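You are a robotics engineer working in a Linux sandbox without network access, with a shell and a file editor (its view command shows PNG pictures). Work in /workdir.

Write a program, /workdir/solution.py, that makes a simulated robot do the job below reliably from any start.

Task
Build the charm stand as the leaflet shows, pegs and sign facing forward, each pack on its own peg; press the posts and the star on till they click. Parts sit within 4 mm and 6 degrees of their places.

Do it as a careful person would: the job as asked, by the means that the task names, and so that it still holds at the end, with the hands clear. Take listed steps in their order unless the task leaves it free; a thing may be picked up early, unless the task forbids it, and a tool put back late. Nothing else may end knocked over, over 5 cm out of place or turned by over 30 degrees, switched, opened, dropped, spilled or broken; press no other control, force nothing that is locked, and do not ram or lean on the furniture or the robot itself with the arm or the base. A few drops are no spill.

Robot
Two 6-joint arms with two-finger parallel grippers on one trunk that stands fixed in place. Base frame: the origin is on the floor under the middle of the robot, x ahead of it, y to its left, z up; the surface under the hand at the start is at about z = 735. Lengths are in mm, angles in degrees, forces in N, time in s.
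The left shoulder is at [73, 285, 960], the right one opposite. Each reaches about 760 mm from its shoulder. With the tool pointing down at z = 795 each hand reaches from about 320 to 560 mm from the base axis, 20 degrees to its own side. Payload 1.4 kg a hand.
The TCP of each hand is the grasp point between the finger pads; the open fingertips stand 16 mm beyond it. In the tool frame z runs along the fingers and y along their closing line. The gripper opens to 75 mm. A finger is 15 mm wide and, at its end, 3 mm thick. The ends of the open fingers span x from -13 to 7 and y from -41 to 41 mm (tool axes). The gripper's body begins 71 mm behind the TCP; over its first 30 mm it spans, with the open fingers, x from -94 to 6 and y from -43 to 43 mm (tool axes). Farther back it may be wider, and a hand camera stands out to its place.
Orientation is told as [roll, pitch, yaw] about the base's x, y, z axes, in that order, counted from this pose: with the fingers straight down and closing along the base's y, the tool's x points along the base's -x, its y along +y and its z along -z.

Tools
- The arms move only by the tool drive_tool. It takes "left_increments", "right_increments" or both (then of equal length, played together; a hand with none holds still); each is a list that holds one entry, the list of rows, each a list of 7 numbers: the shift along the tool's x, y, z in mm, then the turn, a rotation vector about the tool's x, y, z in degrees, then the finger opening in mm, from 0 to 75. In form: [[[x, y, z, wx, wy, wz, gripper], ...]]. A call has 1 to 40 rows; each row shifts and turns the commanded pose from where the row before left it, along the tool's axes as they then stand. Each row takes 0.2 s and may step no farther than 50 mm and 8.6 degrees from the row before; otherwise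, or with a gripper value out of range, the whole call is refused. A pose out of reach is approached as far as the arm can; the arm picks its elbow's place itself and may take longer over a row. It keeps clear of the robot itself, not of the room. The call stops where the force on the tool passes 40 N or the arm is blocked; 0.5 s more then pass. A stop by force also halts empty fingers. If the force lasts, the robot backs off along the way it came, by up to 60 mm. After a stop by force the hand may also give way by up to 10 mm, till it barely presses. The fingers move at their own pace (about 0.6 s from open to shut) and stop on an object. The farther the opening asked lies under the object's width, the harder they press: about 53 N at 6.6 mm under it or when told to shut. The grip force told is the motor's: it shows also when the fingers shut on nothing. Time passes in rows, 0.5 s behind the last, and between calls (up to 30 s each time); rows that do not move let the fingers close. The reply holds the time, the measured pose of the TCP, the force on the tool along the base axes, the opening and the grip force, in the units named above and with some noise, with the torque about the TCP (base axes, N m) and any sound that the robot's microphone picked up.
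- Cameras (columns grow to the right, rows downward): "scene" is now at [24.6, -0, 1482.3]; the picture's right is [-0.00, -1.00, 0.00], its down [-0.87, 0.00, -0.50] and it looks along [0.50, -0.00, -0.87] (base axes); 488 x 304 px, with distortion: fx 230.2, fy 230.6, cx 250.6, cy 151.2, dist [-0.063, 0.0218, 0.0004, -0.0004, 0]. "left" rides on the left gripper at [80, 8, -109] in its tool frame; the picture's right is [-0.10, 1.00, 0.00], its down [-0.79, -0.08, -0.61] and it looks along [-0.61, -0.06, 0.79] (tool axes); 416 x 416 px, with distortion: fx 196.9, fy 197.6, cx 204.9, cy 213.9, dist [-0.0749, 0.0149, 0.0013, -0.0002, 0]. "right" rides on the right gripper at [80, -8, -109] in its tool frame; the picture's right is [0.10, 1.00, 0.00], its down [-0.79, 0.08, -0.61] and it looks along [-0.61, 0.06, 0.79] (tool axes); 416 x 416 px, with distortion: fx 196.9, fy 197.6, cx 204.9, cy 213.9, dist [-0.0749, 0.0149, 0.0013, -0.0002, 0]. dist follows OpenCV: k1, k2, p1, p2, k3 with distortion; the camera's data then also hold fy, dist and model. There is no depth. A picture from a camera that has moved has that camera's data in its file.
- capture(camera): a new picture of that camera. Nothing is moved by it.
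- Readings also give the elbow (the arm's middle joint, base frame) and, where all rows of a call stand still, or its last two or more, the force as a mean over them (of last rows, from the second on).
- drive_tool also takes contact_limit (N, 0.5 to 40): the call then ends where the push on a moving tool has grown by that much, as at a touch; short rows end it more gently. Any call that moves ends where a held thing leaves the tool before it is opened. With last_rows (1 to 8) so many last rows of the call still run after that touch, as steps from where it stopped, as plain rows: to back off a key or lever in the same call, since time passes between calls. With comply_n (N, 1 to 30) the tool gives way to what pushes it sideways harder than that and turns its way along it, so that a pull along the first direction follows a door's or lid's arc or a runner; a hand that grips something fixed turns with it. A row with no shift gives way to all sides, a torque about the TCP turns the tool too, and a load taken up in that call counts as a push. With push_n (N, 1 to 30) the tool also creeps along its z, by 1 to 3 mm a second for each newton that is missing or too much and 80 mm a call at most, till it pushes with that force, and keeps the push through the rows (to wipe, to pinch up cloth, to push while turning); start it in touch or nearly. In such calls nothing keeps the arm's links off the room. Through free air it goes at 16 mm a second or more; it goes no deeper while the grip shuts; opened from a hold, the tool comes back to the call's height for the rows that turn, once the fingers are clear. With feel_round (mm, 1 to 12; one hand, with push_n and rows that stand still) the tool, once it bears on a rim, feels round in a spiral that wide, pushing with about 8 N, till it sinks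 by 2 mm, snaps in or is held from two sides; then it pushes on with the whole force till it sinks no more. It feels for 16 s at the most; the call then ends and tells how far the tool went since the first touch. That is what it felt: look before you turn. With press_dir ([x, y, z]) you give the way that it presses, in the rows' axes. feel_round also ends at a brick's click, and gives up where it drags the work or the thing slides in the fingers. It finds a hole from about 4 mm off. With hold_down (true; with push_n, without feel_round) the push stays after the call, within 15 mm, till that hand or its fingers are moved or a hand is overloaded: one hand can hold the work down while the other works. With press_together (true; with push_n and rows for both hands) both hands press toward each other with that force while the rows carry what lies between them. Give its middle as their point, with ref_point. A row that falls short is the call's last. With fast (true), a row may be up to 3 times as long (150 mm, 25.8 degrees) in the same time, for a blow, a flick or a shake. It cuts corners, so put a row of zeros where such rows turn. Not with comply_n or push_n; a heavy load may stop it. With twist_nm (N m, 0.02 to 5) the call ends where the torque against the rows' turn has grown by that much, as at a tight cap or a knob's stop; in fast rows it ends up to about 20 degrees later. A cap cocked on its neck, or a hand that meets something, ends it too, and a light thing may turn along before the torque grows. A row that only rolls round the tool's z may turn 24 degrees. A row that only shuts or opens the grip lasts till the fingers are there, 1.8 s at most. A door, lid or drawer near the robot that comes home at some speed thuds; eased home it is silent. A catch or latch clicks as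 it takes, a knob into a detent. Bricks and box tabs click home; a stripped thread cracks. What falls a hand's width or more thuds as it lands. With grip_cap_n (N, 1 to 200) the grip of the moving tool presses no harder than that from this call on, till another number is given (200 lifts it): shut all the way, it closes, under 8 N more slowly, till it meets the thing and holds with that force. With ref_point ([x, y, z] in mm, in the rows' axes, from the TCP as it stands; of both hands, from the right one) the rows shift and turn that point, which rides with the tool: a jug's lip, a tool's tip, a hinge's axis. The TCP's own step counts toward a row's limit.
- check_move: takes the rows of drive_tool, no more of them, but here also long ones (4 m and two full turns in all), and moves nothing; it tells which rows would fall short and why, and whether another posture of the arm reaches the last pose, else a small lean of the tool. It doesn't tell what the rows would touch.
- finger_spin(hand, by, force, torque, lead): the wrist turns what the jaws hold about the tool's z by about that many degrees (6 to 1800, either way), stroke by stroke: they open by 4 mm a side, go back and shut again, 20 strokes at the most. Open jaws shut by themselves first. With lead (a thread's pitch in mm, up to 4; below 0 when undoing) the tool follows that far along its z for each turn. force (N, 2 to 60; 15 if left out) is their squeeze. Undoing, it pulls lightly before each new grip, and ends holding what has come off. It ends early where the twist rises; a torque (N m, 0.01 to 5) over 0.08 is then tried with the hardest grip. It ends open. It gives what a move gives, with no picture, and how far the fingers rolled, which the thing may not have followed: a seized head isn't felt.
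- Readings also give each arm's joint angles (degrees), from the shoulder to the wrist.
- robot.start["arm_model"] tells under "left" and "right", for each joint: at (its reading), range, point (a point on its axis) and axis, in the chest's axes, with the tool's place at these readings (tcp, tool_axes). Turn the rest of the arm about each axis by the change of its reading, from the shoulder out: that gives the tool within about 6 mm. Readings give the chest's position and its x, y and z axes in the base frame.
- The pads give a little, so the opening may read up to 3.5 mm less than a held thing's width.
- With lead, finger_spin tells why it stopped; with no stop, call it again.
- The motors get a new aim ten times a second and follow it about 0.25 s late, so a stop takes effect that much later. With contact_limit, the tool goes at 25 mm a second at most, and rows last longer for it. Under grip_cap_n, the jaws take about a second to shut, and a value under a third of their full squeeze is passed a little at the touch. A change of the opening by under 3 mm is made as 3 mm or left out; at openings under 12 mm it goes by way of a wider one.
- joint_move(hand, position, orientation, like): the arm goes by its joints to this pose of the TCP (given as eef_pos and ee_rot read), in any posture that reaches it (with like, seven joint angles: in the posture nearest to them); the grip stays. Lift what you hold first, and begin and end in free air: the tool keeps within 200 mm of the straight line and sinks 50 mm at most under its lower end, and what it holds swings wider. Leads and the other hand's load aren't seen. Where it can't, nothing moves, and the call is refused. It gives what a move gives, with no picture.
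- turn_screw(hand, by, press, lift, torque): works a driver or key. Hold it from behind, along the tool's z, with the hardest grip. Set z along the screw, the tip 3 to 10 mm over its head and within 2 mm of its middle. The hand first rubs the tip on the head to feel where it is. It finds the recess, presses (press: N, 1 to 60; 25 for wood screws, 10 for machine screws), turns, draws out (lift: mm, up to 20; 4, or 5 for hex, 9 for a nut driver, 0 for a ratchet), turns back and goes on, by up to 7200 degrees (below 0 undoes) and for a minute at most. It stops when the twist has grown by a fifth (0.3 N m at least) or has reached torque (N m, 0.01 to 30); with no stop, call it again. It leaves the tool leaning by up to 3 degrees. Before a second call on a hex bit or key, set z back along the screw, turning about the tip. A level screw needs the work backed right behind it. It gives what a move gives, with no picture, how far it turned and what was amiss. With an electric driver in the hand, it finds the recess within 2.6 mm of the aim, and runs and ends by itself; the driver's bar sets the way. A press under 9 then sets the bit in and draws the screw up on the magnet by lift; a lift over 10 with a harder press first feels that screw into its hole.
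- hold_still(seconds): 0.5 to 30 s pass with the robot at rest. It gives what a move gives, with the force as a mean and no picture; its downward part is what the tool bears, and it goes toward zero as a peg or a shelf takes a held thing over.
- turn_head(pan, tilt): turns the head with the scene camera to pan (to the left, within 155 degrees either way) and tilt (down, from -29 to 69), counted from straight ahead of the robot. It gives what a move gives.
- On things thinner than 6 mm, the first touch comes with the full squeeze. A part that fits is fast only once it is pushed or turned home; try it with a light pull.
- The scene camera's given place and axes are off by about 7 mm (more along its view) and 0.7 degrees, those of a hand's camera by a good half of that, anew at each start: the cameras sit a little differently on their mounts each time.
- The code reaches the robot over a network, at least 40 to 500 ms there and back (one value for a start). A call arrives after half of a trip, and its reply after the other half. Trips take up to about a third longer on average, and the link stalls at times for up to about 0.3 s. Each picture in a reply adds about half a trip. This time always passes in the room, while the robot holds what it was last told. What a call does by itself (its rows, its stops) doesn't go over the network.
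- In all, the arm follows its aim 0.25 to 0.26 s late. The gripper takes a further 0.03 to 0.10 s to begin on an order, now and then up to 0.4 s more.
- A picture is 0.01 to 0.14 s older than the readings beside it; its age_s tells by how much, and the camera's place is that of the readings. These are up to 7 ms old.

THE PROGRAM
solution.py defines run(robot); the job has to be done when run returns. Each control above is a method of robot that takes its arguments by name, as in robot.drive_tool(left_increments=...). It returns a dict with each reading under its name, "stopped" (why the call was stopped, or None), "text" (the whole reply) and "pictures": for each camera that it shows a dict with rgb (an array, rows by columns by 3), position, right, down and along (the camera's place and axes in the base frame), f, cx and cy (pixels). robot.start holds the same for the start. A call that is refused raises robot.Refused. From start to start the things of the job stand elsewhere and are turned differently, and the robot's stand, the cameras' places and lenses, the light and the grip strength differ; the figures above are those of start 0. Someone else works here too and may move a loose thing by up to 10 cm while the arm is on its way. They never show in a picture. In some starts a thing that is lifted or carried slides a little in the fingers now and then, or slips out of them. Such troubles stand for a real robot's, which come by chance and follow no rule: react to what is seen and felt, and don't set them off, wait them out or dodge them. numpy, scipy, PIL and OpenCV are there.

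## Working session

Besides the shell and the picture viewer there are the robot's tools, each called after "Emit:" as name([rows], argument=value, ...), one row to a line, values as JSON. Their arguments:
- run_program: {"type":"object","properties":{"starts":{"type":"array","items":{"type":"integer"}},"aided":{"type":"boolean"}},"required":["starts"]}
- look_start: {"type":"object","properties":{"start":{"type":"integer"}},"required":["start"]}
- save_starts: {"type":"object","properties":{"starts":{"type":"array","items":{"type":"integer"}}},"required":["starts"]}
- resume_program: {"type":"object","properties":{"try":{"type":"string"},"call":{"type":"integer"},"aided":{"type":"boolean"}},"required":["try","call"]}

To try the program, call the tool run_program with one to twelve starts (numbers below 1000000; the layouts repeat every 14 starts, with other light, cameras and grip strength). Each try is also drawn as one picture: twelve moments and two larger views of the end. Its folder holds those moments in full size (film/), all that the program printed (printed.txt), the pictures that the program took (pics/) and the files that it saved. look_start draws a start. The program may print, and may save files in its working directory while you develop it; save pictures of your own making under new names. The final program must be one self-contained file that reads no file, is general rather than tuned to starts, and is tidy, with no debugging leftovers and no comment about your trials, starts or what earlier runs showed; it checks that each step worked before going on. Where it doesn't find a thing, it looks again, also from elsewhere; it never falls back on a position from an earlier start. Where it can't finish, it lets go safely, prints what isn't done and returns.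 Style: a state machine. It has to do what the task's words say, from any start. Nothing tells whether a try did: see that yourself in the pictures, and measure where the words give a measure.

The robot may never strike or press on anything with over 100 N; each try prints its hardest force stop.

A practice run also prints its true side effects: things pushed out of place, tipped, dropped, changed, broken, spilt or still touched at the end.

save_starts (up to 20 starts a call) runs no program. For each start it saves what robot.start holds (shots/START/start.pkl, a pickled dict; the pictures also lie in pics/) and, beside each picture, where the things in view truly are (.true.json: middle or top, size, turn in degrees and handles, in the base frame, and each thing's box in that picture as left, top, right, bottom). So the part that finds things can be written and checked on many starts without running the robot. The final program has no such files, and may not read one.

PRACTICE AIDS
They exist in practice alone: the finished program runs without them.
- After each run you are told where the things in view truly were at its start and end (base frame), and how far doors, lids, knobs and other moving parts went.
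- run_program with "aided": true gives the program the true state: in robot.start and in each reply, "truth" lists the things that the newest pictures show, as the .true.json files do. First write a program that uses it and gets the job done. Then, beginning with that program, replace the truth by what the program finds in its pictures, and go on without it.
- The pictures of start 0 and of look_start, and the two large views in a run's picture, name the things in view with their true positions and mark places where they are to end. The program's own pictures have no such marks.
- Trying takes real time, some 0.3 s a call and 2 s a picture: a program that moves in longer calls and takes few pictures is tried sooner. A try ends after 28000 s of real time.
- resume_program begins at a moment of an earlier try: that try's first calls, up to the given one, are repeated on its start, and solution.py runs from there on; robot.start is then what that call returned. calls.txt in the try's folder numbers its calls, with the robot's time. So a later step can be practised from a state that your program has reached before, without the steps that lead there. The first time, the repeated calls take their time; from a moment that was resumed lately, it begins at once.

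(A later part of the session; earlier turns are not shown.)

```bash
cd /workdir && cat src/f_job.py | head -520
```

```text
from e_plan import *  # dev


# ---------------------------------------------------------------- the stand

Seat = namedtuple('Seat', 'kind colour tier y')
PACK_ROWS = ('red', 'yellow', 'blue'), ('pink', 'purple', 'green')
STEPS = [step for tier, row in enumerate(PACK_ROWS) for step in (
    [Seat('post', 'wood', tier, y) for y in (STUD_APART, -STUD_APART)],
    [Seat('rail', 'white', tier, 0)],
    [Seat('pack', colour, tier, y) for colour, y in zip(row, (PEG_APART, 0, -PEG_APART))])]
STEPS += [[Seat('sign', 'teal', 1, 0)], [Seat('star', 'gold', 1, 0)]]
SEATS = [seat for step in STEPS for seat in step]

PACK_FORWARD, PACK_DROP = 30.5, HOLE_TOP - PEG_RADIUS * 2 ** 0.5 - PEG_HEIGHT
PACK_SQUEEZE = 20  # N; the full grip would crush a pack
PACK_LIFT = 4.5  # this high over its hanging place, a pack has the peg in the middle of its hole

# How a part goes on: how far it slides, the points that have to meet and how closely,
# how well it then sits, and how far off it may stay if it doesn't go home.
Joint = namedtuple('Joint', 'depth points within play slack')
HOLES = np.array([(0, STUD_APART, 0), (0, -STUD_APART, 0)])
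BASE, EYE = np.zeros((1, 3)), np.array([(PACK_DROP + PEG_HEIGHT - PACK_LIFT) * Z])
JOINTS = {'post': Joint(14, BASE, 0.8, spread(0.15, 0.1), spread((0.4, 0.4, 3), (2, 2, 0.5))),
          'rail': Joint(28, HOLES, 0.8, spread(0.4, (0.1, 2, 0.15)), spread((0.3, 0.3, 6), (3, 3, 0.1))),
          'pack': Joint(-PEG_TIP - PACK_FORWARD, EYE, 1.5, spread(1.5, 1.5), spread((5, 1, 1), (3, 3, 5))),
          'sign': Joint(14, HOLES, 0.8, spread(0.4, (0.1, 1, 0.15)), spread((0.3, 0.3, 6), (3, 3, 0.1))),
          'star': Joint(8, BASE, 0.5, spread(0.3, (0.3, 0.3, 2)), spread((0.3, 0.3, 3), (3, 3, 6)))}
SNAPPED = {'post': (0.15, 0.1), 'star': (0.8, 2)}  # how closely the parts that click then sit
TOPS = {'post': POST_TOP, 'sign': SIGN_TOP, 'star': 38.5}

FACING_YAWS = {'foot': range(-40, 41, 8), 'leaflet': range(-30, 31, 6), 'sign': range(-88, 89, 8),
               'rail': range(-88, 89, 8), 'pack': range(-90, 90, 15), 'post': range(-45, 45, 15),
               'star': range(-30, 31, 30)}
VIEWS = [(True, 20, -20), (True, 30, -85), (False, 30, -50), (True, 55, 0), (True, 5, 40), (False, 45, 0)]  # near hand?, pitch, yaw
SWEEP = [np.array((x, y, TABLE)) for x in (380, 580) for y in (0, -200, 200, -420, 420)]


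def seat_on_foot(seat):
    """A part's place on the finished stand, in the foot's frame."""
    rail = FOOT_TOP + seat.tier * (POST_SHOULDER + RAIL_TOP) + POST_SHOULDER
    z = {'post': rail - POST_SHOULDER, 'rail': rail, 'pack': rail - PACK_DROP, 'sign': rail + RAIL_TOP,
         'star': rail + RAIL_TOP + SIGN_TOP}[seat.kind]
    return pose((STUD_BACK - PACK_FORWARD * (seat.kind == 'pack'), seat.y, z))


def on_table(points):
    return (points[:, 0] > 150) & (points[:, 0] < 900) & (abs(points[:, 1]) < 660)


def around(middle):
    return lambda points: on_table(points) & (np.linalg.norm((points - middle)[:, :2], axis=1) < 170)


def takes(seat, part):
    return (seat.kind, seat.colour) == (part.kind, part.colour)


def last_step(part):
    return max(index for index, step in enumerate(STEPS) if any(takes(seat, part) for seat in step))


def describe(seat):
    side = {1: 'left ', 0: '', -1: 'right '}[int(np.sign(seat.y))]
    name = {'pack': f'{seat.colour} pack', 'sign': 'sign', 'star': 'star'}
    return name.get(seat.kind, f'{("lower", "upper")[seat.tier]} {side}{seat.kind}')


# ---------------------------------------------------------------- the job

Move = namedtuple('Move', 'part seat take leave')
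MOST_SETBACKS, MOST_MOVES, MOST_PECKS = 30, 80, 14
KEEP_OUT = 130  # other parts this near may hinder a hand


class Job:
    """The state machine: each state is a method that returns the next one."""

    def __init__(self, robot):
        self.robot = robot
        self.foot = Part('foot', 'wood')
        order = ['sign', 'rail', 'pack', 'post', 'star']
        self.parts = [self.foot, Part('leaflet', 'white')] + sorted(
            (Part(seat.kind, seat.colour) for seat in SEATS), key=lambda part: order.index(part.kind))
        self.belief = Belief(self.parts)
        self.planner = Planner(self.belief)
        self.sounds = Sounds()
        self.arms = {hand: Arm(robot, self.belief, hand, self.sounds) for hand in SIDES}
        self.move = self.escape = self.helper = None
        self.within_reach = set()
        self.setbacks = self.moves = self.tries = 0
        self.snaps_before = 0  # the count of snaps when the held part was taken
        self.mends = Counter()
        self.free = 0.0  # what the working arm seems to bear when it touches nothing

    @property
    def built(self):
        return {part.seat: part for part in self.parts if part.seat}

    @property
    def arm(self):
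        return self.arms[self.move.take.hand]

    def step(self):
        """The number of the first step that isn't done."""
        return next((index for index, step in enumerate(STEPS) if not set(step) <= set(self.built)), len(STEPS))

    def missing(self):
        return [part for part in self.parts if part.local is None and part.kind != 'leaflet']

    def unclicked(self):
        """Whether a post or the star on the stand has not clicked, or has popped out since."""
        return self.sounds.snaps - self.sounds.pops < sum(seat.kind in SNAPPED for seat in self.built)

    def clicked(self):
        """Whether the part of this move has clicked home; it must not be pulled at then."""
        return self.move.seat and self.move.part.kind in SNAPPED and self.sounds.snaps > self.snaps_before

    # -- looking

    def slid(self, part, shift, turn):
        return {part: level_doubt(part, self.belief.where(part), shift, turn)} if part.local is not None else {}

    def look(self, camera, jumps=None, fingers=False):
        """Takes a picture and follows the parts in it; one that has left its place is sought near by, or lost."""
        belief, jumps = self.belief, jumps or {}
        reply = self.robot.capture(camera=camera)
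        self.sounds.hear(reply)
        picture = belief.prepare(reply['pictures'][camera], camera)
        note_before(self, picture, jumps)  # dev
        if fingers:
            belief.fit_fingers(picture)
        belief.track_all(picture, jumps)
        note_picture(self, picture)  # dev
        for part in belief.known():
            if self.gone(part, picture, part in jumps):
                if part is self.foot:
                    self.seek(picture, part, around(belief.middle(part)))
                elif part.fallen or not self.seek(picture, part, around(belief.middle(part)), 0.75):
                    self.lose(part)
        return picture

    def gone(self, part, picture, watched):
        """Whether a part that can fall or be moved fails to show where it should."""
        fit, far = part.fit, np.linalg.norm(self.belief.middle(part) - picture.pose[:3, 3]) > 450
        if fit is None or fit.share < (0.3 if part is self.foot else 0.6) or far and picture.camera != 'scene':
            return False
        shows = part.plain(fit) or convincing(fit) and (far or part.carrier is not None)
        part.misses = 0 if shows else part.misses + 1
        movable = part.carrier is None or part.seat and part.kind in ('pack', 'star')
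        return movable and not shows and (watched or fit.colour < 0.12 or part.misses > 2)

    def lose(self, part):
        note('LOST', part)  # dev
        self.belief.forget(part)

    def seek(self, picture, part, inside=on_table, least=0.55):
        """Seeks a part that stands upright on the table, and takes it into the belief if it shows that well."""
        fit, at = self.belief.find(picture, part, FACING_YAWS[part.kind], inside)
        note('seek', part, fit and (fit.edges, fit.colour, fit.share), at)  # dev
        if not convincing(fit) or fit.edges < least:
            return False
        self.belief.put(part, None, at, level_doubt(part, at, 30, 5))
        if part.kind != 'leaflet':
            self.belief.absorb_found(picture, part, fit)
        part.seat, part.fit = None, fit
        self.within_reach = set() if part is self.foot else self.within_reach - {part}
        return True

    def inspect(self, part, target, patience):
        """Looks for a part round a point from one side after another, till the pictures agree on how it lies."""
        belief, pictures, evidence = self.belief, [], 0
        leads = [(self.goal(seat), spread(2, 3)) for seat in self.open_seats(part)]
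        for near, pitch, yaw in VIEWS:
            hand = 'left' if (target[1] > 0) == near else 'right'
            if not self.view(hand, target, pitch, yaw * SIDES[hand], 250):
                continue
            pictures.append(self.look(hand))
            if part is self.foot:
                return self.seek(pictures[0], part)
            for leaning in (False, True):
                leads += belief.leads(pictures[-1], part, around(target), leaning)
            at, fits = belief.locate(part, pictures, leads)
            evidence = sum(fit.share * min(fit.edges / 0.8, 1) ** 3 for fit in fits if convincing(fit) and part.plain(fit))
            note('inspect', part, at is not None and (place(at, part.body.centre), at[2, :3]), evidence, *[fit[2:] for fit in fits])  # dev
            if evidence > 1.4 or evidence < 0.15 and len(pictures) >= patience:
                break
            if evidence > 0.15:
                target = place(at, part.body.centre)
        if evidence > 0.55:
            self.adopt(part, at)
        return evidence > 0.55

    def open_seats(self, part):
        """The seats of the step at hand, or of earlier ones, that wait for such a part."""
        steps = STEPS[:self.step() + 1] if self.foot.local is not None else []
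        return [seat for step in steps for seat in step if takes(seat, part) and seat not in self.built]

    def adopt(self, part, at):
        """Takes a part that was found anew into the belief, on its seat if it is there."""
        if part.kind == 'sign' and at[:3, 1] @ (Y if part.last is None else part.last[:3, 1]) < 0:
            at = at @ pose(turn=180 * Z)
        if at[2, 2] < 0.95:  # of the poses that look alike, take the one that is nearest to those in TOPPLES
            at = min((at @ pose(turn=angle * Z) for angle in SYMMETRIES.get(part.kind, [0])), key=lambda at: 2 * at[2, 0] - at[2, 1])
        self.belief.put(part, None, at, spread(1.5, 2))
        self.within_reach.discard(part)
        part.fallen = part.fallen or at[2, 2] < 0.95
        for seat, angle in itertools.product(self.open_seats(part), SYMMETRIES.get(part.kind, [0])):
            distance, turn = apart(at @ pose(turn=angle * Z), self.goal(seat))
            if distance < 15 and turn < 20:
                part.local = at @ pose(turn=angle * Z)
                self.belief.hand_over(part, self.foot)
                part.seat = seat if self.sits(part, seat) else None

    def slipped(self, shift, turn, aslant):
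        """The covariance of a slide and turn of the held part between the pads, and of a smaller one across them."""
        return doubt_along(inv(self.move.part.local), (shift, aslant / 2.4, shift), (aslant, turn, aslant))

    def find_in_hand(self):
        """Finds the held part in the fingers, where it may have slid, and the stand, which may have been pushed."""
        part, _, take, _ = self.move
        for slip in ((4, 6, 1.2), (12, 25, 4), (8, 12, 12)):
            self.look(take.hand, {part: self.slipped(*slip), **self.slid(self.foot, 10, 4)})
            if part.plain(part.fit) and part.fit.edges > 0.65:
                break
        return part.plain(part.fit)

    def look_at_work(self):
        if not self.find_in_hand():
            raise Setback(f'the {self.move.part} does not show in the hand')
        stand = self.foot.fit
        if self.move.seat and stand is not None and stand.share > 0.12 and stand.edges < 0.5:
            raise Setback('the stand is not where it was')
        if self.helper:
            self.look(self.helper, {self.move.part: self.slipped(2.5, 2, 1)})

    def call_helper(self):
        """Brings the other hand's camera to see the work from the side: one camera judges distance poorly."""
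        hand = other_hand(self.move.take.hand)
        yaws = [yaw_of(self.arm.tool @ inv(FINGERS_DOWN)) + turn for turn in (-90, 90)]
        target = place(self.target(), JOINTS[self.move.part.kind].points[-(hand == 'right')] + 10 * Z)
        if not self.helper and self.view(hand, target, 40, min(yaws, key=lambda yaw: abs(yaw + 45 * SIDES[hand])), 240):
            self.helper = hand

    # -- going places

    def go(self, hand, tool, short=0):
        """Takes a hand to a pose, or till it is `short` of it, with the other hand out of the way; tells whether it moved."""
        arm = self.arms[hand]
        if not any(part.carrier == other_hand(hand) for part in self.parts):
            self.park(other_hand(hand))
        path = self.planner.route(hand, tool, max(arm.asked, arm.opening))
        if short:
            path = refined(np.vstack([arm.joints, path]))
            far = np.linalg.norm(self.belief.posture(hand, path).tool[:, :3, 3] - tool[:3, 3], axis=1) > short
            path = path[1:np.flatnonzero(np.r_[True, far])[-1]]
        if len(path):
            arm.follow(path)
        return len(path) > 0

    def park(self, hand):
        arm, self.helper = self.arms[hand], None
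        if abs(arm.joints - inverse(hand, PARKED[hand])[0]).max() > 12:
            try:
                path = self.planner.route(hand, PARKED[hand], arm.opening)
            except Setback:
                arm.shift(15 * Z - 40 * arm.tool[:3, 2])
                raise
            arm.follow(path)

    def view(self, hand, target, pitch, yaw, distance=320):
        """Takes a hand to where its camera sees a point past the fingers; tells whether there was such a place."""
        options = sorted(itertools.product((0, 12, -12, 25, 38), (0, 20, -20, 40, -40), (0, 70)),
                         key=lambda option: abs(option[0]) + abs(option[1]) / 2 + option[2] / 5)
        obstacles = self.planner.obstacles()
        if any(part.carrier == other_hand(hand) for part in self.parts):
            obstacles += self.planner.arm_obstacles(other_hand(hand))
        for more_pitch, more_yaw, farther in options:
            turn = pose(target, (yaw + more_yaw) * Z) @ pose(turn=-(pitch + more_pitch) * Y) @ FINGERS_DOWN
            tool = turn @ pose(-CAMERA_MOUNTS[hand][:3, 3] - unit(np.array([-0.3, 0, 0.95])) * (distance + farther))
            if (self.planner.room(hand, tool)[0] > 6 and self.planner.headroom(hand, tool) > OVER_ALL - 20
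                    and self.planner.clearance(hand, tool[None], 75, obstacles, 45) >= 45):
                self.arms[hand].asked = 75
                self.go(hand, tool)
                return True
        return False

    # -- places

    def goal(self, seat):
        """Where a part is to go: by the part that it hangs or sits on, or else by the foot."""
        mate = {'pack': Seat('rail', 'white', seat.tier, 0), 'star': Seat('sign', 'teal', 1, 0)}.get(seat.kind)
        if mate not in self.built:
            return self.belief.where(self.foot) @ seat_on_foot(seat)
        at = self.belief.where(self.built[mate]) @ inv(seat_on_foot(mate)) @ seat_on_foot(seat)
        if seat.kind == 'pack':
            peg = (PACK_DROP + PEG_HEIGHT) * Z
            return pose(place(at, peg) - peg, yaw_of(at) * Z)
        return at

    def way(self, kind):
        """The straight way by which a part leaves its seat."""
        if kind == 'pack':
            return PACK_LIFT * Z - (JOINTS[kind].depth + 20) * self.belief.where(self.foot)[:3, 0]
        return (JOINTS[kind].depth + 18) * Z

    def spot_of(self, part):
        """Where a part is, and the way by which it comes free: off its seat, up, or out from under something."""
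        at, obstacles = self.belief.where(part), self.planner.obstacles(part)
        if part.carrier and any(takes(seat, part) and apart(seat_on_foot(seat), part.local)[0] < 30 for seat in SEATS):
            return Spot(at, self.way(part.kind), obstacles)
        ahead = self.belief.where(self.foot)[:3, 0]
        ways = [LIFT] + [up * Z + along * ahead for up in (8, 1.5) for along in (-70, 60)]

        def room(way):
            return min(gap(part.body, line(at, pose(way) @ at, 6)[1:], body, other, 0) for body, other in obstacles)

        return Spot(at, LIFT if room(LIFT) > -2 else max(ways, key=room), obstacles)

    def hinders(self, part):
        """Whether a loose part lies on the foot, or so near that it is in the way of the building."""
        stand, at = self.belief.where(self.foot), self.belief.where(part)
        return any(gap(part.body, at, body, stand @ local, 10) < 6
                   for body, local in [(self.foot.body, np.eye(4))] + [(BODIES[seat.kind], seat_on_foot(seat)) for seat in SEATS])

    def spot_for(self, seat, part):
        return Spot(self.goal(seat), self.way(seat.kind), self.planner.obstacles(part), seat.kind != 'pack')

    def obstacles_at(self, index, part):
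        """What will stand round a part when the step of that number comes."""
        foot = self.belief.where(self.foot)
        used = [other for other in self.belief.known() if other.loose and last_step(other) < index]
        return self.planner.obstacles(part, *used) + [(BODIES[seat.kind], foot @ seat_on_foot(seat))
                                                      for step in STEPS[:index] for seat in step if seat not in self.built]

    def target(self):
        """The held part's goal as it is now believed, turned as the move has it."""
        part, seat, _, leave = self.move
        return min(alike(part, self.goal(seat)), key=lambda at: apart(at, leave.at)[1]) if seat else leave.at

    def tool_for(self, offset):
        return pose(offset) @ self.target() @ inv(self.move.part.local)

    def misfit(self):
        """From the held part's goal to the part, at each point where they have to meet."""
        part = self.move.part
        points = JOINTS[part.kind].points
        return place(self.belief.where(part), points) - place(self.target(), points)

    # -- choosing a move

    def shut_in(self, part):
        """Whether the growing stand will keep the hands from a part, or be hindered by it."""
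        if part not in self.within_reach:
            near = gap(part.body, self.belief.where(part), self.foot.body, self.belief.where(self.foot), 150) < 150
            spot = self.spot_of(part)._replace(obstacles=self.obstacles_at(last_step(part), part))
            if near and (self.hinders(part) or not any(take.cost < 5 for take in self.planner.accesses(part, [spot], 3))):
                return True
            self.within_reach.add(part)
        return False

    def relay(self, part, index, held=None, avoiding=()):
        """A move that sets a part down where it can be taken on to its seat in the step of that number."""
        seat = next(seat for seat in STEPS[index] if takes(seat, part) and seat not in self.built)
        start, later = self.spot_of(part), self.obstacles_at(index, part)
        for goal in [self.spot_for(seat, part)._replace(obstacles=later)] + [None] * bool(held or avoiding):
            plan = self.planner.relay(part, start, goal, [*later, *avoiding], held)
            if plan:
                return Move(part, None, *plan[:2]), plan[2]
        return None

    def rescues(self, pairs, index):
        """Moves that bring out parts of later steps while the stand is still low."""
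        for part in self.belief.known():
            if part.loose and last_step(part) > index and all(part is not wanted for _, wanted in pairs) and self.shut_in(part):
                pair = [(next(seat for seat in STEPS[last_step(part)] if takes(seat, part)), part)]
                helps = itertools.chain(self.clearings(pair, index), self.tugs(pair, index))
                yield self.relay(part, last_step(part)) or next(filter(None, helps), None)

    def urgent(self, part, index):
        return part.carrier or part.fallen or self.hinders(part) or last_step(part) > index and self.shut_in(part)

    def seatings(self, pairs, index):
        """Moves that take a part to its seat; if all of those are awkward, also moves that set one down first."""
        pairs = [(seat, part) for seat, part in pairs if not self.blocked(seat, part)]
        options = []
        for seat, part in pairs:
            plan = self.planner.direct(part, self.spot_of(part), self.spot_for(seat, part))
            if plan:
                options.append((Move(part, seat, *plan), plan[0].cost + plan[1].cost))
        if min((cost for _, cost in options), default=np.inf) > MOVE_COST + 3:
            options += [self.relay(part, index) for _, part in pairs]
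        return options

    def blocked(self, seat, part):
        """Whether another loose part lies where this one has to pass onto its seat."""
        way = line(self.goal(seat), pose(self.way(seat.kind)) @ self.goal(seat))
        return any(gap(part.body, way, other.body, self.belief.where(other), 5) < 1
                   for other in self.belief.known() if other.loose and other is not part)

    def clearings(self, pairs, index):
        """Moves that take away the nearest of the loose parts round a part or its seat, if those are what hinders it."""
        belief = self.belief
        for seat, part in pairs:
            spot = self.spot_for(seat, part)
            if not self.blocked(seat, part) and self.planner.accesses(part, [spot], 1):
                spot = self.spot_of(part)
            middle = place(spot.at, part.body.centre)
            ranges = {other: other.body.distance(place(inv(belief.where(other)), middle))
                      for other in belief.known() if other.loose and other is not part}
            near = sorted((other for other in ranges if ranges[other] < KEEP_OUT), key=ranges.get)
            if near and self.planner.accesses(part, [spot._replace(obstacles=self.planner.obstacles(part, *near))], 1):
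                zone = Body().block(circle(KEEP_OUT), -250, 100).done(), pose(middle)
                yield next(filter(None, (self.relay(other, last_step(other), avoiding=[zone]) for other in near)), None)

    def tugs(self, pairs, index):
        """Moves that draw a part that no grip suits into the open: to the front of the stand, or round to its side."""
        stand = self.belief.where(self.foot)
        for part in {part for _, part in pairs}:
            x, y, z = place(inv(stand), self.belief.middle(part))
            toward = (-130, y / 2, z) if x < 50 and abs(y) < 150 else (30, np.copysign(270, y), z)
            plan = self.planner.tug(part, place(stand, toward))
            yield plan and (Move(part, None, *plan), 0)

    # -- states: finding things

    def begin(self):
        self.robot.turn_head(pan=0, tilt=55)
        for hand, arm in self.arms.items():
            arm.follow(inverse(hand, line(arm.told, PARKED[hand], 40)))
            arm.jump(arm.command)
        picture = self.look('scene')
        for part in self.parts:
            self.seek(picture, part)
        note_picture(self, picture)  # dev
        return self.calibrate

    def calibrate(self):
        """Looks at the parts with each hand from several sides, which shows how the arms and cameras truly sit."""
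        foot = self.belief.where(self.foot)[:3, 3] if self.foot.local is not None else SWEEP[0]
        for hand, side in SIDES.items():
            places = [self.belief.where(part)[:3, 3] for part in self.belief.known() if part.loose]
            middle = np.mean([at for at in places if side * (at[1] - foot[1]) > 0] or [foot], 0)
            for target, pitch, yaw in ((foot + 40 * side * Y, 20, -20 * side), ((foot + middle) / 2, 35, -40 * side),
                                       (middle, 15, -75 * side), (middle, 35, 10 * side)):
                if self.view(hand, target, pitch, yaw):
                    picture = self.look(hand, fingers=True)
                    for part in self.missing():
                        self.seek(picture, part)
        return self.choose

    def search(self):
        """Looks for each missing part where the head seems to see it and where it was last, and then all over the table."""
        belief, sought = self.belief, set()
        for hand in SIDES:
            self.park(hand)
        picture = self.look('scene', self.slid(self.foot, 10, 4))
        while part := next((part for part in self.missing() if part not in sought), None):
            sought.add(part)
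            glimpse = belief.locate(part, [picture], belief.leads(picture, part, on_table, False))[0]
            likely = [np.minimum(place(at, part.body.centre), (np.inf, np.inf, TABLE + 60)) for at in (glimpse, part.last)
                      if at is not None]
            if not any(self.inspect(part, target, 4) for target in likely) and not any(self.inspect(part, target, 1) for target in SWEEP):
                print(f'The {part} is not to be seen.')
                self.setbacks += 4
        return self.plan

    def choose(self):
        """Makes sure of what is built and of where the other parts are."""
        self.move, self.escape, self.tries = None, None, 0
        if self.setbacks >= MOST_SETBACKS:
            return self.finish
        self.look('scene', self.slid(self.foot, 10, 4))
        if self.missing():
            return self.search
        return self.mend if self.unclicked() and self.mends[self.sounds.pops, len(self.built)] < 2 else self.plan

    def plan(self):
        """Picks the next move: a part to its seat if that can be done, else one that makes it possible."""
        index = self.step()
        self.moves += 1
        if self.foot.local is None or self.moves > MOST_MOVES:
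            return self.finish
        if index == len(STEPS):
            return self.review
        for part in self.belief.known():
            if part.kind in ('pack', 'star') and part.loose and not part.fallen and self.belief.where(part)[0, 0] < 0:
                self.belief.turn_round(part)
        seats = [seat for seat in STEPS[index] if seat not in self.built]
        pairs = [(seat, part) for seat in (seats[:1] if seats[0].kind == 'post' else seats)
                 for part in self.belief.known() if part.loose and takes(seat, part)]
        urgent = [pair for pair in pairs if self.urgent(pair[1], index)]
        others = [pair for pair in pairs if pair not in urgent]
        for some, moves in [(pairs, self.rescues), *itertools.product((urgent, others), (self.seatings, self.clearings, self.tugs))]:
            options = list(filter(None, moves(some, index)))
            if options:
                self.move = min(options, key=lambda option: option[1])[0]
                note('move', self.move.part, self.move.seat, self.move.take, self.move.leave)  # dev
                return self.reach
        return self.choose if self.missing() else self.finish

    # -- states: one move

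    def reach(self):
        """Brings the hand before the part, and looks twice on the way whether it still stands as planned."""
        part, _, take, _ = self.move
        self.arm.asked, known = take.opening, len(self.belief.known())
        for short in (90, 0):
            self.go(take.hand, pose(take.back) @ self.belief.where(part) @ take.grip.tool, short)
            self.look(take.hand, {**self.slid(part, 4, 8), **self.slid(self.foot, 10, 4)})
            if len(self.belief.known()) < known:
                return self.choose
            distance, angle = apart(self.belief.where(part), take.at)
            if distance > 5 or angle > 6:
                return self.choose
        if not part.plain(part.fit) or part.fit.edges < 0.72 - 0.1 * (part.doubts + (part.kind == 'star')):
            part.doubts += 1
            self.lose(part)
            raise Setback(f'the {part} does not lie as it seemed')
        return self.grasp if any(take.grip is grip for grip in GRIPS[part.kind]) else self.tug
```

```bash
cd /workdir && sed -n 520,850p src/f_job.py
```

```text
        return self.grasp if any(take.grip is grip for grip in GRIPS[part.kind]) else self.tug

    def tug(self):
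        """Pinches a part as it lies, draws it out and puts it down again; it is then looked for anew."""
        part, _, take, leave = self.move
        self.shut_fingers()
        self.planner.failures.append((take.hand, self.arm.tool))
        self.belief.hand_over(part, take.hand)
        self.arm.shift(3 * Z)
        self.arm.shift((leave.at - take.at)[:3, 3] - 3 * Z)
        self.escape = pose(leave.back) @ self.arm.tool
        return self.abandon

    def shut_fingers(self):
        part, _, take, _ = self.move
        self.escape = self.arm.tool
        self.arm.approach(self.belief.where(part) @ take.grip.tool, np.zeros(3), -unit(take.back), 1.2, 1.5)
        self.arm.set_fingers(0, PACK_SQUEEZE if part.kind == 'pack' else 200)
        note('closed', self.arm.opening)  # dev

    def grasp(self):
        part, _, take, _ = self.move
        belief, arm = self.belief, self.arm
        way = self.spot_of(part).way
        self.shut_fingers()
        if not take.grip.width - 4 < arm.opening < take.grip.width + 3:
            self.lose(part)
            raise Setback(f'the fingers missed the {part}')
        self.snaps_before = self.sounds.snaps
        belief.hand_over(part, take.hand)
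        belief.loosen(part, doubt_along(take.grip.tool, (0.7, 2, 0.7), (2, 1, 2)))
        belief.tie(part, take.hand, inv(take.grip.tool), (50, 0.7, 50), (1.5, 50, 1.5), take.grip.tool)
        self.escape = pose(way) @ arm.tool
        arm.shift(way[2] * Z)
        if way[:2].any():
            arm.slide(self.escape)
        return self.carry

    def carry(self):
        """Takes the part to where its last straight way begins, and checks that the grip still suits the goal."""
        part, seat, take, leave = self.move
        for short in (100, 0):
            self.escape = None
            if not self.go(take.hand, self.tool_for(self.way(part.kind) if seat else LIFT), short) and short:
                continue
            self.escape = self.arm.tool
            self.belief.loosen(part, self.slipped(0.4, 0.6, 0.4))
            self.look_at_work()
            for planned, true in ((leave.grip.tool, inv(part.local)), (leave.at, self.target())):
                distance, angle = apart(planned, true)
                if distance > 6 or angle > 4:
                    return self.rethink
        return self.set_down if seat is None else self.hang if part.kind == 'pack' else self.fit_on

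    def rethink(self):
        """Plans anew for the held part, with the grip as it truly is."""
        part, seat, take, _ = self.move
        take = take._replace(grip=take.grip._replace(tool=inv(part.local)))
        self.moves += 1
        leave = None
        if seat and self.moves < MOST_MOVES:
            spot = self.spot_for(seat, part)
            options = (self.planner.access(take.hand, part, take.grip, spot._replace(at=at)) for at in alike(part, spot.at))
            leave = min(filter(None, options), key=lambda access: access.cost, default=None)
        if leave is None:
            option = self.moves < MOST_MOVES + 3 and self.relay(part, last_step(part), take)
            if not option:
                return self.abandon
            seat, leave = None, option[0].leave
        self.move = Move(part, seat, take, leave)
        note('rethink', part, seat, leave)  # dev
        return self.carry

    def line_up(self, offset, way):
        """Brings the held part along `way` to its goal, shifted by `offset`, till a picture agrees."""
        part = self.move.part
        points, within = JOINTS[part.kind].points, JOINTS[part.kind].within
        for attempt in range(5):
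            self.arm.approach(self.tool_for(offset), place(part.local, points), way, 0.6 * within, 1.0 + within / 3)
            self.look_at_work()
            miss = self.misfit() - offset
            aside = np.linalg.norm(miss - np.outer(miss @ way, way), axis=1).max()
            note('line_up', miss.ravel(), twist_between(self.target(), self.belief.where(part))[3:] / DEG)  # dev
            if aside < within * (1 + attempt / 4) and apart(self.target(), self.belief.where(part))[1] < 3:
                return
        raise Setback(f'the {part} does not line up')

    def lower(self, height, load, stride):
        """Lowers the held part till it is that high over its goal or the arm bears that load; returns its height."""
        part = self.move.part
        middle = JOINTS[part.kind].points.mean(0)
        floor = place(self.target(), middle)[2]
        return self.arm.sink(place(part.local, middle), floor + height, load, stride) - floor

    def fit_on(self):
        """Starts a post, a rail, the sign or the star on what it fits; from a rim it lifts and tries a little aside."""
        part, arm = self.move.part, self.arm
        depth = JOINTS[part.kind].depth
        for peck in range(MOST_PECKS):
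            if peck == (part.kind != 'star'):
                self.call_helper()
            self.line_up(turns_about(Z, [137.5 * peck])[0] @ X * 0.45 * max(peck - 1, 0) ** 0.5 + (depth + 3) * Z, -Z)
            self.free = arm.bearing
            over = self.lower(depth - 4, self.free + 3 + peck / 5, 5)
            self.belief.loosen(self.foot, self.slid(self.foot, 0.7, 0.2)[self.foot])
            self.belief.loosen(part, self.slipped(0.3, 0.6, 0.2))
            note('peck', peck, over - depth, arm.bearing - self.free, self.misfit().ravel())  # dev
            if over + GIVE * max(arm.bearing - self.free, 0) < depth - 3:
                return self.press_on if part.kind in SNAPPED else self.slide_on
            arm.step((depth + 8 - over) * Z)
        raise Setback(f'the {part} does not go on')

    def slide_on(self):
        """Lowers a rail or the sign along the tenons, once a picture shows that both its ends are on them."""
        part = self.move.part
        self.look_at_work()
        note('started', self.misfit().ravel())  # dev
        if self.misfit()[:, 2].max() > JOINTS[part.kind].depth - 2:
            raise Setback(f'one end of the {part} does not go on')
        self.lower(1, self.free + 4.5, 5)
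        note('slid', self.misfit().ravel(), self.arm.bearing - self.free)  # dev
        return self.let_go

    def press_on(self):
        """Lowers a post or the star till it meets its catch, and presses till it clicks, unless the grip is too flat."""
        part, snaps = self.move.part, self.sounds.snaps
        self.lower(2, self.free + 5, 4)
        self.lower(-3, self.free + 4, 1.5)
        if self.sounds.snaps == snaps and self.arm.tool[2, 2] < -0.55:
            self.arm.press(part.local[:3, 3], self.free)
        return self.let_go

    def hang(self):
        """Threads a pack onto its peg and lowers it."""
        part, seat, _, _ = self.move
        arm, depth = self.arm, JOINTS['pack'].depth
        peg = self.belief.where(self.built[Seat('rail', 'white', seat.tier, 0)])[:3, 0]
        self.line_up(PACK_LIFT * Z - (depth + 5) * peg, peg)
        arm.shift((depth - 7) * peg, 2)
        self.belief.loosen(self.foot, self.slid(self.foot, 1.5, 0.5)[self.foot])
        self.look_at_work()
        note('threaded', self.misfit().ravel())  # dev
        if self.misfit()[0] @ peg < -depth + 5:
            raise Setback(f'the {part} is not on its peg')
        arm.approach(self.tool_for(2 * Z), place(part.local, JOINTS['pack'].points), peg, 1.3, 2.5, 1.0, 6)
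        note('hung', self.misfit().ravel())  # dev
        return self.let_go

    def set_down(self):
        part, arm = self.move.part, self.arm
        arm.approach(self.tool_for(4 * Z), place(part.local, JOINTS[part.kind].points), -Z, 2.0, 1.2)
        self.lower(-0.5, arm.bearing + 4, 2)
        return self.let_go

    def let_go(self):
        part, seat, take, leave = self.move
        belief, arm = self.belief, self.arm
        at, goal = belief.where(part), seat and self.goal(seat)
        arm.set_fingers(leave.opening)
        belief.let_wander(take.hand, 0.7)
        if seat:
            belief.put(part, self.foot, inv(belief.where(self.foot)) @ goal, JOINTS[part.kind].play + spread(0.5, 0.3))
            belief.loosen(self.foot, self.slid(self.foot, 2, 0.7)[self.foot])
            for other in self.built.values():
                if other.kind in ('rail', 'pack') and other.seat.tier == seat.tier - (part.kind == 'post'):
                    belief.loosen(other, JOINTS[other.kind].play / 2)
        else:
            at = level(part.body, at, leave.at)
            belief.put(part, None, at, level_doubt(part, at, 2, 3))
            self.within_reach.add(part)
        self.escape = pose(leave.back) @ arm.tool
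        arm.slide(self.escape, 2)
        return self.check

    def check(self):
        """Looks whether the part sits where it was let go, and again from elsewhere if it doesn't seem to."""
        part, seat, take, _ = self.move
        self.escape = None
        if seat is None:
            self.look(take.hand, self.slid(part, 5, 8))
            return self.choose
        if self.clicked():
            self.belief.tie(part, self.foot, seat_on_foot(seat), *SNAPPED[part.kind])
            self.look(take.hand, self.slid(self.foot, 10, 4))
            part.seat = seat
            return self.choose
        self.look(take.hand, {part: JOINTS[part.kind].slack, **self.slid(self.foot, 10, 4)})
        if not (part.plain(part.fit) and self.sits(part, seat, 2.8)):
            doubt = JOINTS[part.kind].slack if part.plain(part.fit) else spread(4, 5)
            for hand in (other_hand(take.hand), take.hand):
                if self.view(hand, self.belief.middle(part), 35, -45 * SIDES[hand], 240):
                    self.look(hand, {part: doubt, **self.slid(self.foot, 10, 4)})
                    break
        if not part.plain(part.fit):
            self.lose(part)
        elif self.sits(part, seat):
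            part.seat = seat
        return self.choose

    def sits(self, part, seat, within=3.7):
        points = np.r_[JOINTS[part.kind].points, [part.body.centre]]
        miss = np.linalg.norm(place(part.local, points) - place(seat_on_foot(seat), points), axis=1).max()
        note('sits', part, miss, part.local[:3, 3] - seat_on_foot(seat)[:3, 3], twist_between(seat_on_foot(seat), part.local)[3:] / DEG)  # dev
        return miss < within and apart(part.local, seat_on_foot(seat))[1] < 5.5

    # -- states: troubles and the end

    def recover(self):
        """Backs out after a setback, and goes on with what is in the hand or looks over the table."""
        self.setbacks += 1
        if self.move is None:
            return self.choose
        (part, seat, take, leave), arm = self.move, self.arm
        escape, self.escape = self.escape, None
        self.tries += 1
        if part.carrier == take.hand and self.clicked():
            return self.let_go
        if part.carrier == take.hand and arm.opening < max(take.grip.width - 4.5, 1):
            part.fallen = True
            self.lose(part)
        holding = part.carrier == take.hand
        if escape is not None:
            self.planner.failures.append((take.hand, (leave if holding else take).at @ take.grip.tool))
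        if not holding and arm.asked < take.grip.width:
            arm.set_fingers(take.opening)
        if escape is not None:
            arm.slide(escape)
        if not holding:
            return self.check if part.carrier is self.foot and not part.seat else self.choose
        if self.tries > 4:
            return self.abandon
        if self.tries > 2 or self.setbacks >= MOST_SETBACKS:
            self.move = Move(part, None, take, leave)
        self.look('scene', self.slid(self.foot, 10, 4))
        self.find_in_hand()
        return self.rethink

    def mend(self):
        """Presses with the shut fingers on the star and on top of each column of posts, till all have clicked."""
        self.mends[self.sounds.pops, len(self.built)] += 1
        tops = {}
        for seat in sorted(self.built, key=SEATS.index):
            for y in {'post': [seat.y], 'sign': [STUD_APART, -STUD_APART], 'star': [0]}.get(seat.kind, []):
                tops[y] = place(seat_on_foot(seat), (0, y - seat.y, TOPS[seat.kind]))
        for top in reversed(tops.values()):
            if self.unclicked():
                self.press_at(top)
        return self.choose

    def press_at(self, top):
        found = self.planner.poke(place(self.belief.where(self.foot), top))
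        if found is None:
            return
        hand, turn = found
        arm, tips = self.arms[hand], FINGERTIPS

        def tool(over):
            return pose(place(self.belief.where(self.foot), top) + over * Z) @ turn @ pose(-tips)

        self.go(hand, tool(30))
        arm.set_fingers(0)
        self.look(hand, self.slid(self.foot, 10, 4))
        arm.approach(tool(7), tips, -Z, 1.0, 2.0)
        free = arm.bearing
        if arm.sink(tips, place(tool(-4), tips)[2], free + 4, 1.5) > place(tool(-3), tips)[2]:
            arm.press(tips, free)
        arm.shift(30 * Z)
        for part in self.built.values():
            self.belief.loosen(part, JOINTS[part.kind].play + spread((0.3, 0.3, 1.5), 0.4))
        self.look(hand, self.slid(self.foot, 10, 4))

    def abandon(self):
        """Lowers what the hand holds, where it is, till it touches, and lets go."""
        part, arm = self.move.part, self.arm
        start, free = arm.tool, arm.bearing
        for _ in range(50):
            lowest = place(self.belief.where(part), part.body.rims)[:, 2].min() - TABLE
            if arm.bearing > free + 7 or min(lowest, self.planner.headroom(arm.hand, arm.tool) - 3) < 1:
                break
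            arm.shift(-np.clip(lowest / 3, 2, 6) * Z)
        self.lose(part)
        arm.set_fingers(max(arm.opening + 12, self.move.leave.opening))
        arm.slide(start)
        if self.escape is not None:
            arm.slide(self.escape)
        return self.choose

    def review(self):
        """Looks at the finished stand from the front; a part that is off its seat is put on again."""
        middle = place(self.belief.where(self.foot), (0, 0, 110))
        for hand, side in SIDES.items():
            if self.view(hand, middle, 35, -25 * side, 300):
                self.look(hand, {**{part: JOINTS[part.kind].slack for part in self.built.values() if part.kind != 'post'}, **self.slid(self.foot, 10, 4)})
                break
        for seat, part in self.built.items():
            if not self.sits(part, seat) and part.kind == 'pack':
                part.seat = None
        return self.finish if len(self.built) == len(SEATS) else self.choose

    def finish(self):
        self.move = None
        for hand in SIDES:
            self.park(hand)

    def run(self):
        state = self.begin
        while state and self.setbacks < MOST_SETBACKS + 5:
            try:
                note('STATE', state.__name__)  # dev
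                state = state()
            except (Setback, self.robot.Refused) as setback:
                print(f'Setback: {setback}.')
                note('SETBACK', setback)  # dev
                state = self.recover
        left = [describe(seat) for seat in SEATS if seat not in self.built or not self.sits(self.built[seat], seat)]
        print('Not done: ' + ', '.join(left) + '.' if left else 'The stand is built.')


def run(robot):
    robot = start_notes(robot)  # dev
    try:  # dev
        Job(robot).run()
    finally:  # dev
        end_notes()  # dev
```

```bash
cd /workdir && cat src/d_motion.py
```

```text
from c_belief import *  # dev


# ---------------------------------------------------------------- moving an arm

JOINT_STIFFNESS = np.array([6, 6, 6, 0.21, 0.21, 0.21])  # N m per degree that a joint is short of its command
GIVE = 1 / 6  # mm per N by which the tool of a loaded arm lies higher than the readings tell


class Setback(Exception):
    """Something did not go as planned; the state machine looks again and tries anew."""


def tool_axes(angles):
    """The tool's axes from its roll, pitch and yaw."""
    return Rotation.from_euler('xyz', angles, degrees=True).as_matrix() @ FINGERS_DOWN[:3, :3]


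class Arm:
    """Drives one arm, keeps count of its commanded pose, and reports its readings to the belief."""

    def __init__(self, robot, belief, hand, sounds):
        self.robot, self.belief, self.hand, self.sounds = robot, belief, hand, sounds
        self.read(robot.start)
        self.asked = self.opening
        self.command = self.told

    def read(self, reply):
        """Joins the joints' and the tool's readings into one set of joint angles."""
        hand = self.hand
        joints = np.array(reply[f'{hand}_joint angles'], float)[[0, 1, 3, 4, 5, 6]]
        tool, points, axes, _ = (value[0] for value in forward(hand, joints))
        turn = Rotation.from_matrix(tool_axes(reply[f'{hand}_ee_rot']) @ tool[:3, :3].T).as_rotvec()
        misfit = np.r_[reply[f'{hand}_eef_pos'] - tool[:3, 3], turn]
        slope = np.c_[np.cross(axes, tool[:3, 3] - points), axes].T * DEG
        self.joints = joints + slope.T @ np.linalg.solve(slope @ slope.T + spread(0.15, 0.06) / 0.035 ** 2, misfit)
        self.opening = float(np.clip(reply[f'{hand}_gripper_width'], 0, 75))
        self.force = np.array(reply[f'{hand}_wrist_force'], float)
        self.bearing = self.force[2]
        self.belief.read(hand, self.joints, self.opening)
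        self.sounds.hear(reply)
        note_drive(self, reply)  # dev
        if reply.get('stopped') or f'{hand} hand out of reach' in reply['text']:
            self.command = self.told
            raise Setback(f'the {hand} arm was stopped: {reply["stopped"] or "a pose was out of its reach"}')

    @property
    def tool(self):
        """Where the tool truly is."""
        return self.belief.where(self.hand)

    @property
    def told(self):
        """Where the readings put the tool."""
        return forward(self.hand, self.joints).tool[0]

    def commands_for(self, tools):
        """The commands that bring the tool to these poses. They keep their lead, which makes up for the friction."""
        return forward(self.hand, self.belief.joints_for(self.hand, tools)).tool @ inv(self.told) @ self.command

    def jump(self, command):
        """Commands a pose close by outright. That repeats better than rows, and tells where the command lies."""
        position = command[:3, 3].round(1)
        angles = Rotation.from_matrix(command[:3, :3] @ FINGERS_DOWN[:3, :3].T).as_euler('xyz', degrees=True).round(1)
        try:
            reply = self.robot.joint_move(hand=self.hand, position=position.tolist(), orientation=angles.tolist(),
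                                          like=np.insert(inverse(self.hand, command)[0], 2, 0).tolist())
        except self.robot.Refused:
            note('REFUSED', _sys.exc_info()[1])  # dev
            return self.drive([command], 2)
        self.command = frame(*tool_axes(angles).T, position)
        self.read(reply)

    def drive(self, commands, still, **options):
        """Commands these poses one row after the other, and then `still` rows of rest."""
        rows, last = [], self.command
        for command in [*commands, *[None] * still]:
            twist = np.zeros(6) if command is None else twist_between(last, command)
            shift, turn = twist[:3].round(1), (twist[3:] / DEG).round(2)  # the robot takes no finer steps
            last = last @ pose(shift, turn)
            rows.append(([*shift.tolist(), *turn.tolist(), self.asked], last))
        for first in range(0, len(rows), 40):
            some, poses = zip(*rows[first:first + 40])
            reply = self.robot.drive_tool(**{f'{self.hand}_increments': [list(some)]}, **options)
            self.command = poses[-1]
            self.read(reply)

    def follow(self, waypoints, pace=36.0, still=3):
        """Moves through joint waypoints, `pace` mm a row at the most, easing in and out."""
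        fine = refined(np.vstack([inverse(self.hand, self.command), *waypoints]))
        tools = forward(self.hand, fine).tool
        shifts = np.linalg.norm(np.diff(tools[:, :3, 3], axis=0), axis=1)
        turns = Rotation.from_matrix(np.swapaxes(tools[:-1, :3, :3], 1, 2) @ tools[1:, :3, :3]).magnitude() / DEG
        way = np.r_[0, np.cumsum(np.maximum.reduce([shifts, 5 * turns, 4 * abs(np.diff(fine, axis=0)).max(1)]) + 1e-9)]
        for count in itertools.count(1):
            steps = np.minimum(np.minimum(np.arange(count) + 1, np.arange(count, 0, -1)) / 3, 1) * pace
            if steps.sum() >= way[-1]:
                break
        marks = np.cumsum(steps) / steps.sum() * way[-1]
        self.drive(forward(self.hand, np.array([np.interp(marks, way, column) for column in fine.T]).T).tool, still)

    def slide(self, tool, still=1):
        """Moves the tool straight to a pose."""
        self.follow(inverse(self.hand, self.commands_for(line(self.tool, tool)[1:])), 14.0, still)

    def shift(self, by, still=1):
        self.slide(pose(by) @ self.tool, still)

    def step(self, by):
        """Shifts the tool by a few millimetres."""
        self.jump(self.commands_for(pose(by) @ self.tool)[0])

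    def approach(self, tool, points, way, within, angle, along=1.3, run=8.0):
        """Comes to a pose along `way`, again and again, till these points of the tool end on their lines.

        Friction spoils small steps aside, but the same short run misses by much the same each time.
        """
        points, across = np.reshape(points, (-1, 3)), np.eye(3) - np.outer(way, way)
        free = self.force
        for attempt in range(14):
            if np.linalg.norm(self.force - free) > 17:
                raise Setback(f'the {self.hand} hand meets something')
            here = place(self.tool, points)
            lags = place(tool, points) - here
            here, lag, ease = here.mean(0), lags.mean(0), 1 + attempt / 10
            ahead, aside = lag @ way, np.linalg.norm(lags @ across, axis=1).max()
            turn = Rotation.from_matrix(tool[:3, :3] @ self.tool[:3, :3].T).as_rotvec() / DEG
            note('   run', ahead, (lags @ across).ravel(), turn, self.bearing)  # dev
            if abs(ahead) < along * ease and aside < within * ease and np.linalg.norm(turn) < angle * ease:
                return
            if ahead > run + 4 or aside > 4:
                self.slide(pose(-run * way) @ tool)
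                continue
            askew = np.linalg.norm(turn) > angle * ease or np.linalg.norm((lags[0] - lag) @ across) > 0.6 * within * ease
            gain = 1 if askew or ahead > run / 2 or aside > 1.5 else 0.6
            aim = pose(here + gain * lag, turn * askew) @ pose(-here) @ self.tool
            start, end = self.commands_for(np.array([pose(-run * way) @ aim, aim]))
            if ahead < run / 2 or aside > 1.5 or askew:
                self.drive([start], 1)
            self.jump(end)
        if np.linalg.norm(place(tool, points) - place(self.tool, points), axis=1).max() > 4:
            raise Setback(f'the {self.hand} arm does not get to its place')

    def sink(self, point, height, load, stride):
        """Steps down till a point of the tool is at that height, or the arm bears that load; returns its height."""
        for _ in range(25):
            over = place(self.tool, point)[2] - height
            note('   sink', over, place(self.tool, point)[:2], self.bearing - load)  # dev
            if over < 0.5 or self.bearing > load:
                break
            self.step(-np.clip(over - 1.5, 1.5, stride) * Z)
        return place(self.tool, point)[2]

    def press(self, point, free):
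        """Presses down at a point of the tool, harder and harder, till it hears a snap.

        Each joint is sent as far past its place as a plumb force needs: a plain step down would push aside.
        """
        snaps = self.sounds.snaps
        for force in range(8, 37, 4):
            tool, points, axes, _ = (value[0] for value in self.belief.posture(self.hand, self.joints))
            torques = np.cross(axes, place(tool, point) - points) @ -Z * force / 1000
            self.follow([np.clip(self.joints + torques / JOINT_STIFFNESS, JOINT_LOW + 1, JOINT_HIGH - 1)], still=2)
            note('   press', force, place(self.tool, point), self.bearing - free)  # dev
            if self.sounds.snaps > snaps or self.bearing > free + 26:
                break
        self.relax()

    def relax(self):
        """Takes the command back to where the arm is, so that it bears on nothing."""
        for _ in range(2):
            self.follow([self.joints], still=2)
            note('   relax', self.tool[:3, 3], self.bearing)  # dev

    def set_fingers(self, opening, squeeze=200):
        self.asked = float(np.clip(opening, 0, 75))
        self.drive([], 2, grip_cap_n=squeeze)


class Sounds:
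    """Counts the clicks of the snap fits: a snap as one goes home, a pop as one is torn out."""

    def __init__(self):
        self.snaps = self.pops = 0

    def hear(self, reply):
        heard = str(reply.get('heard') or '')
        self.snaps += heard.count('snap')
        self.pops += heard.count('pop')
```

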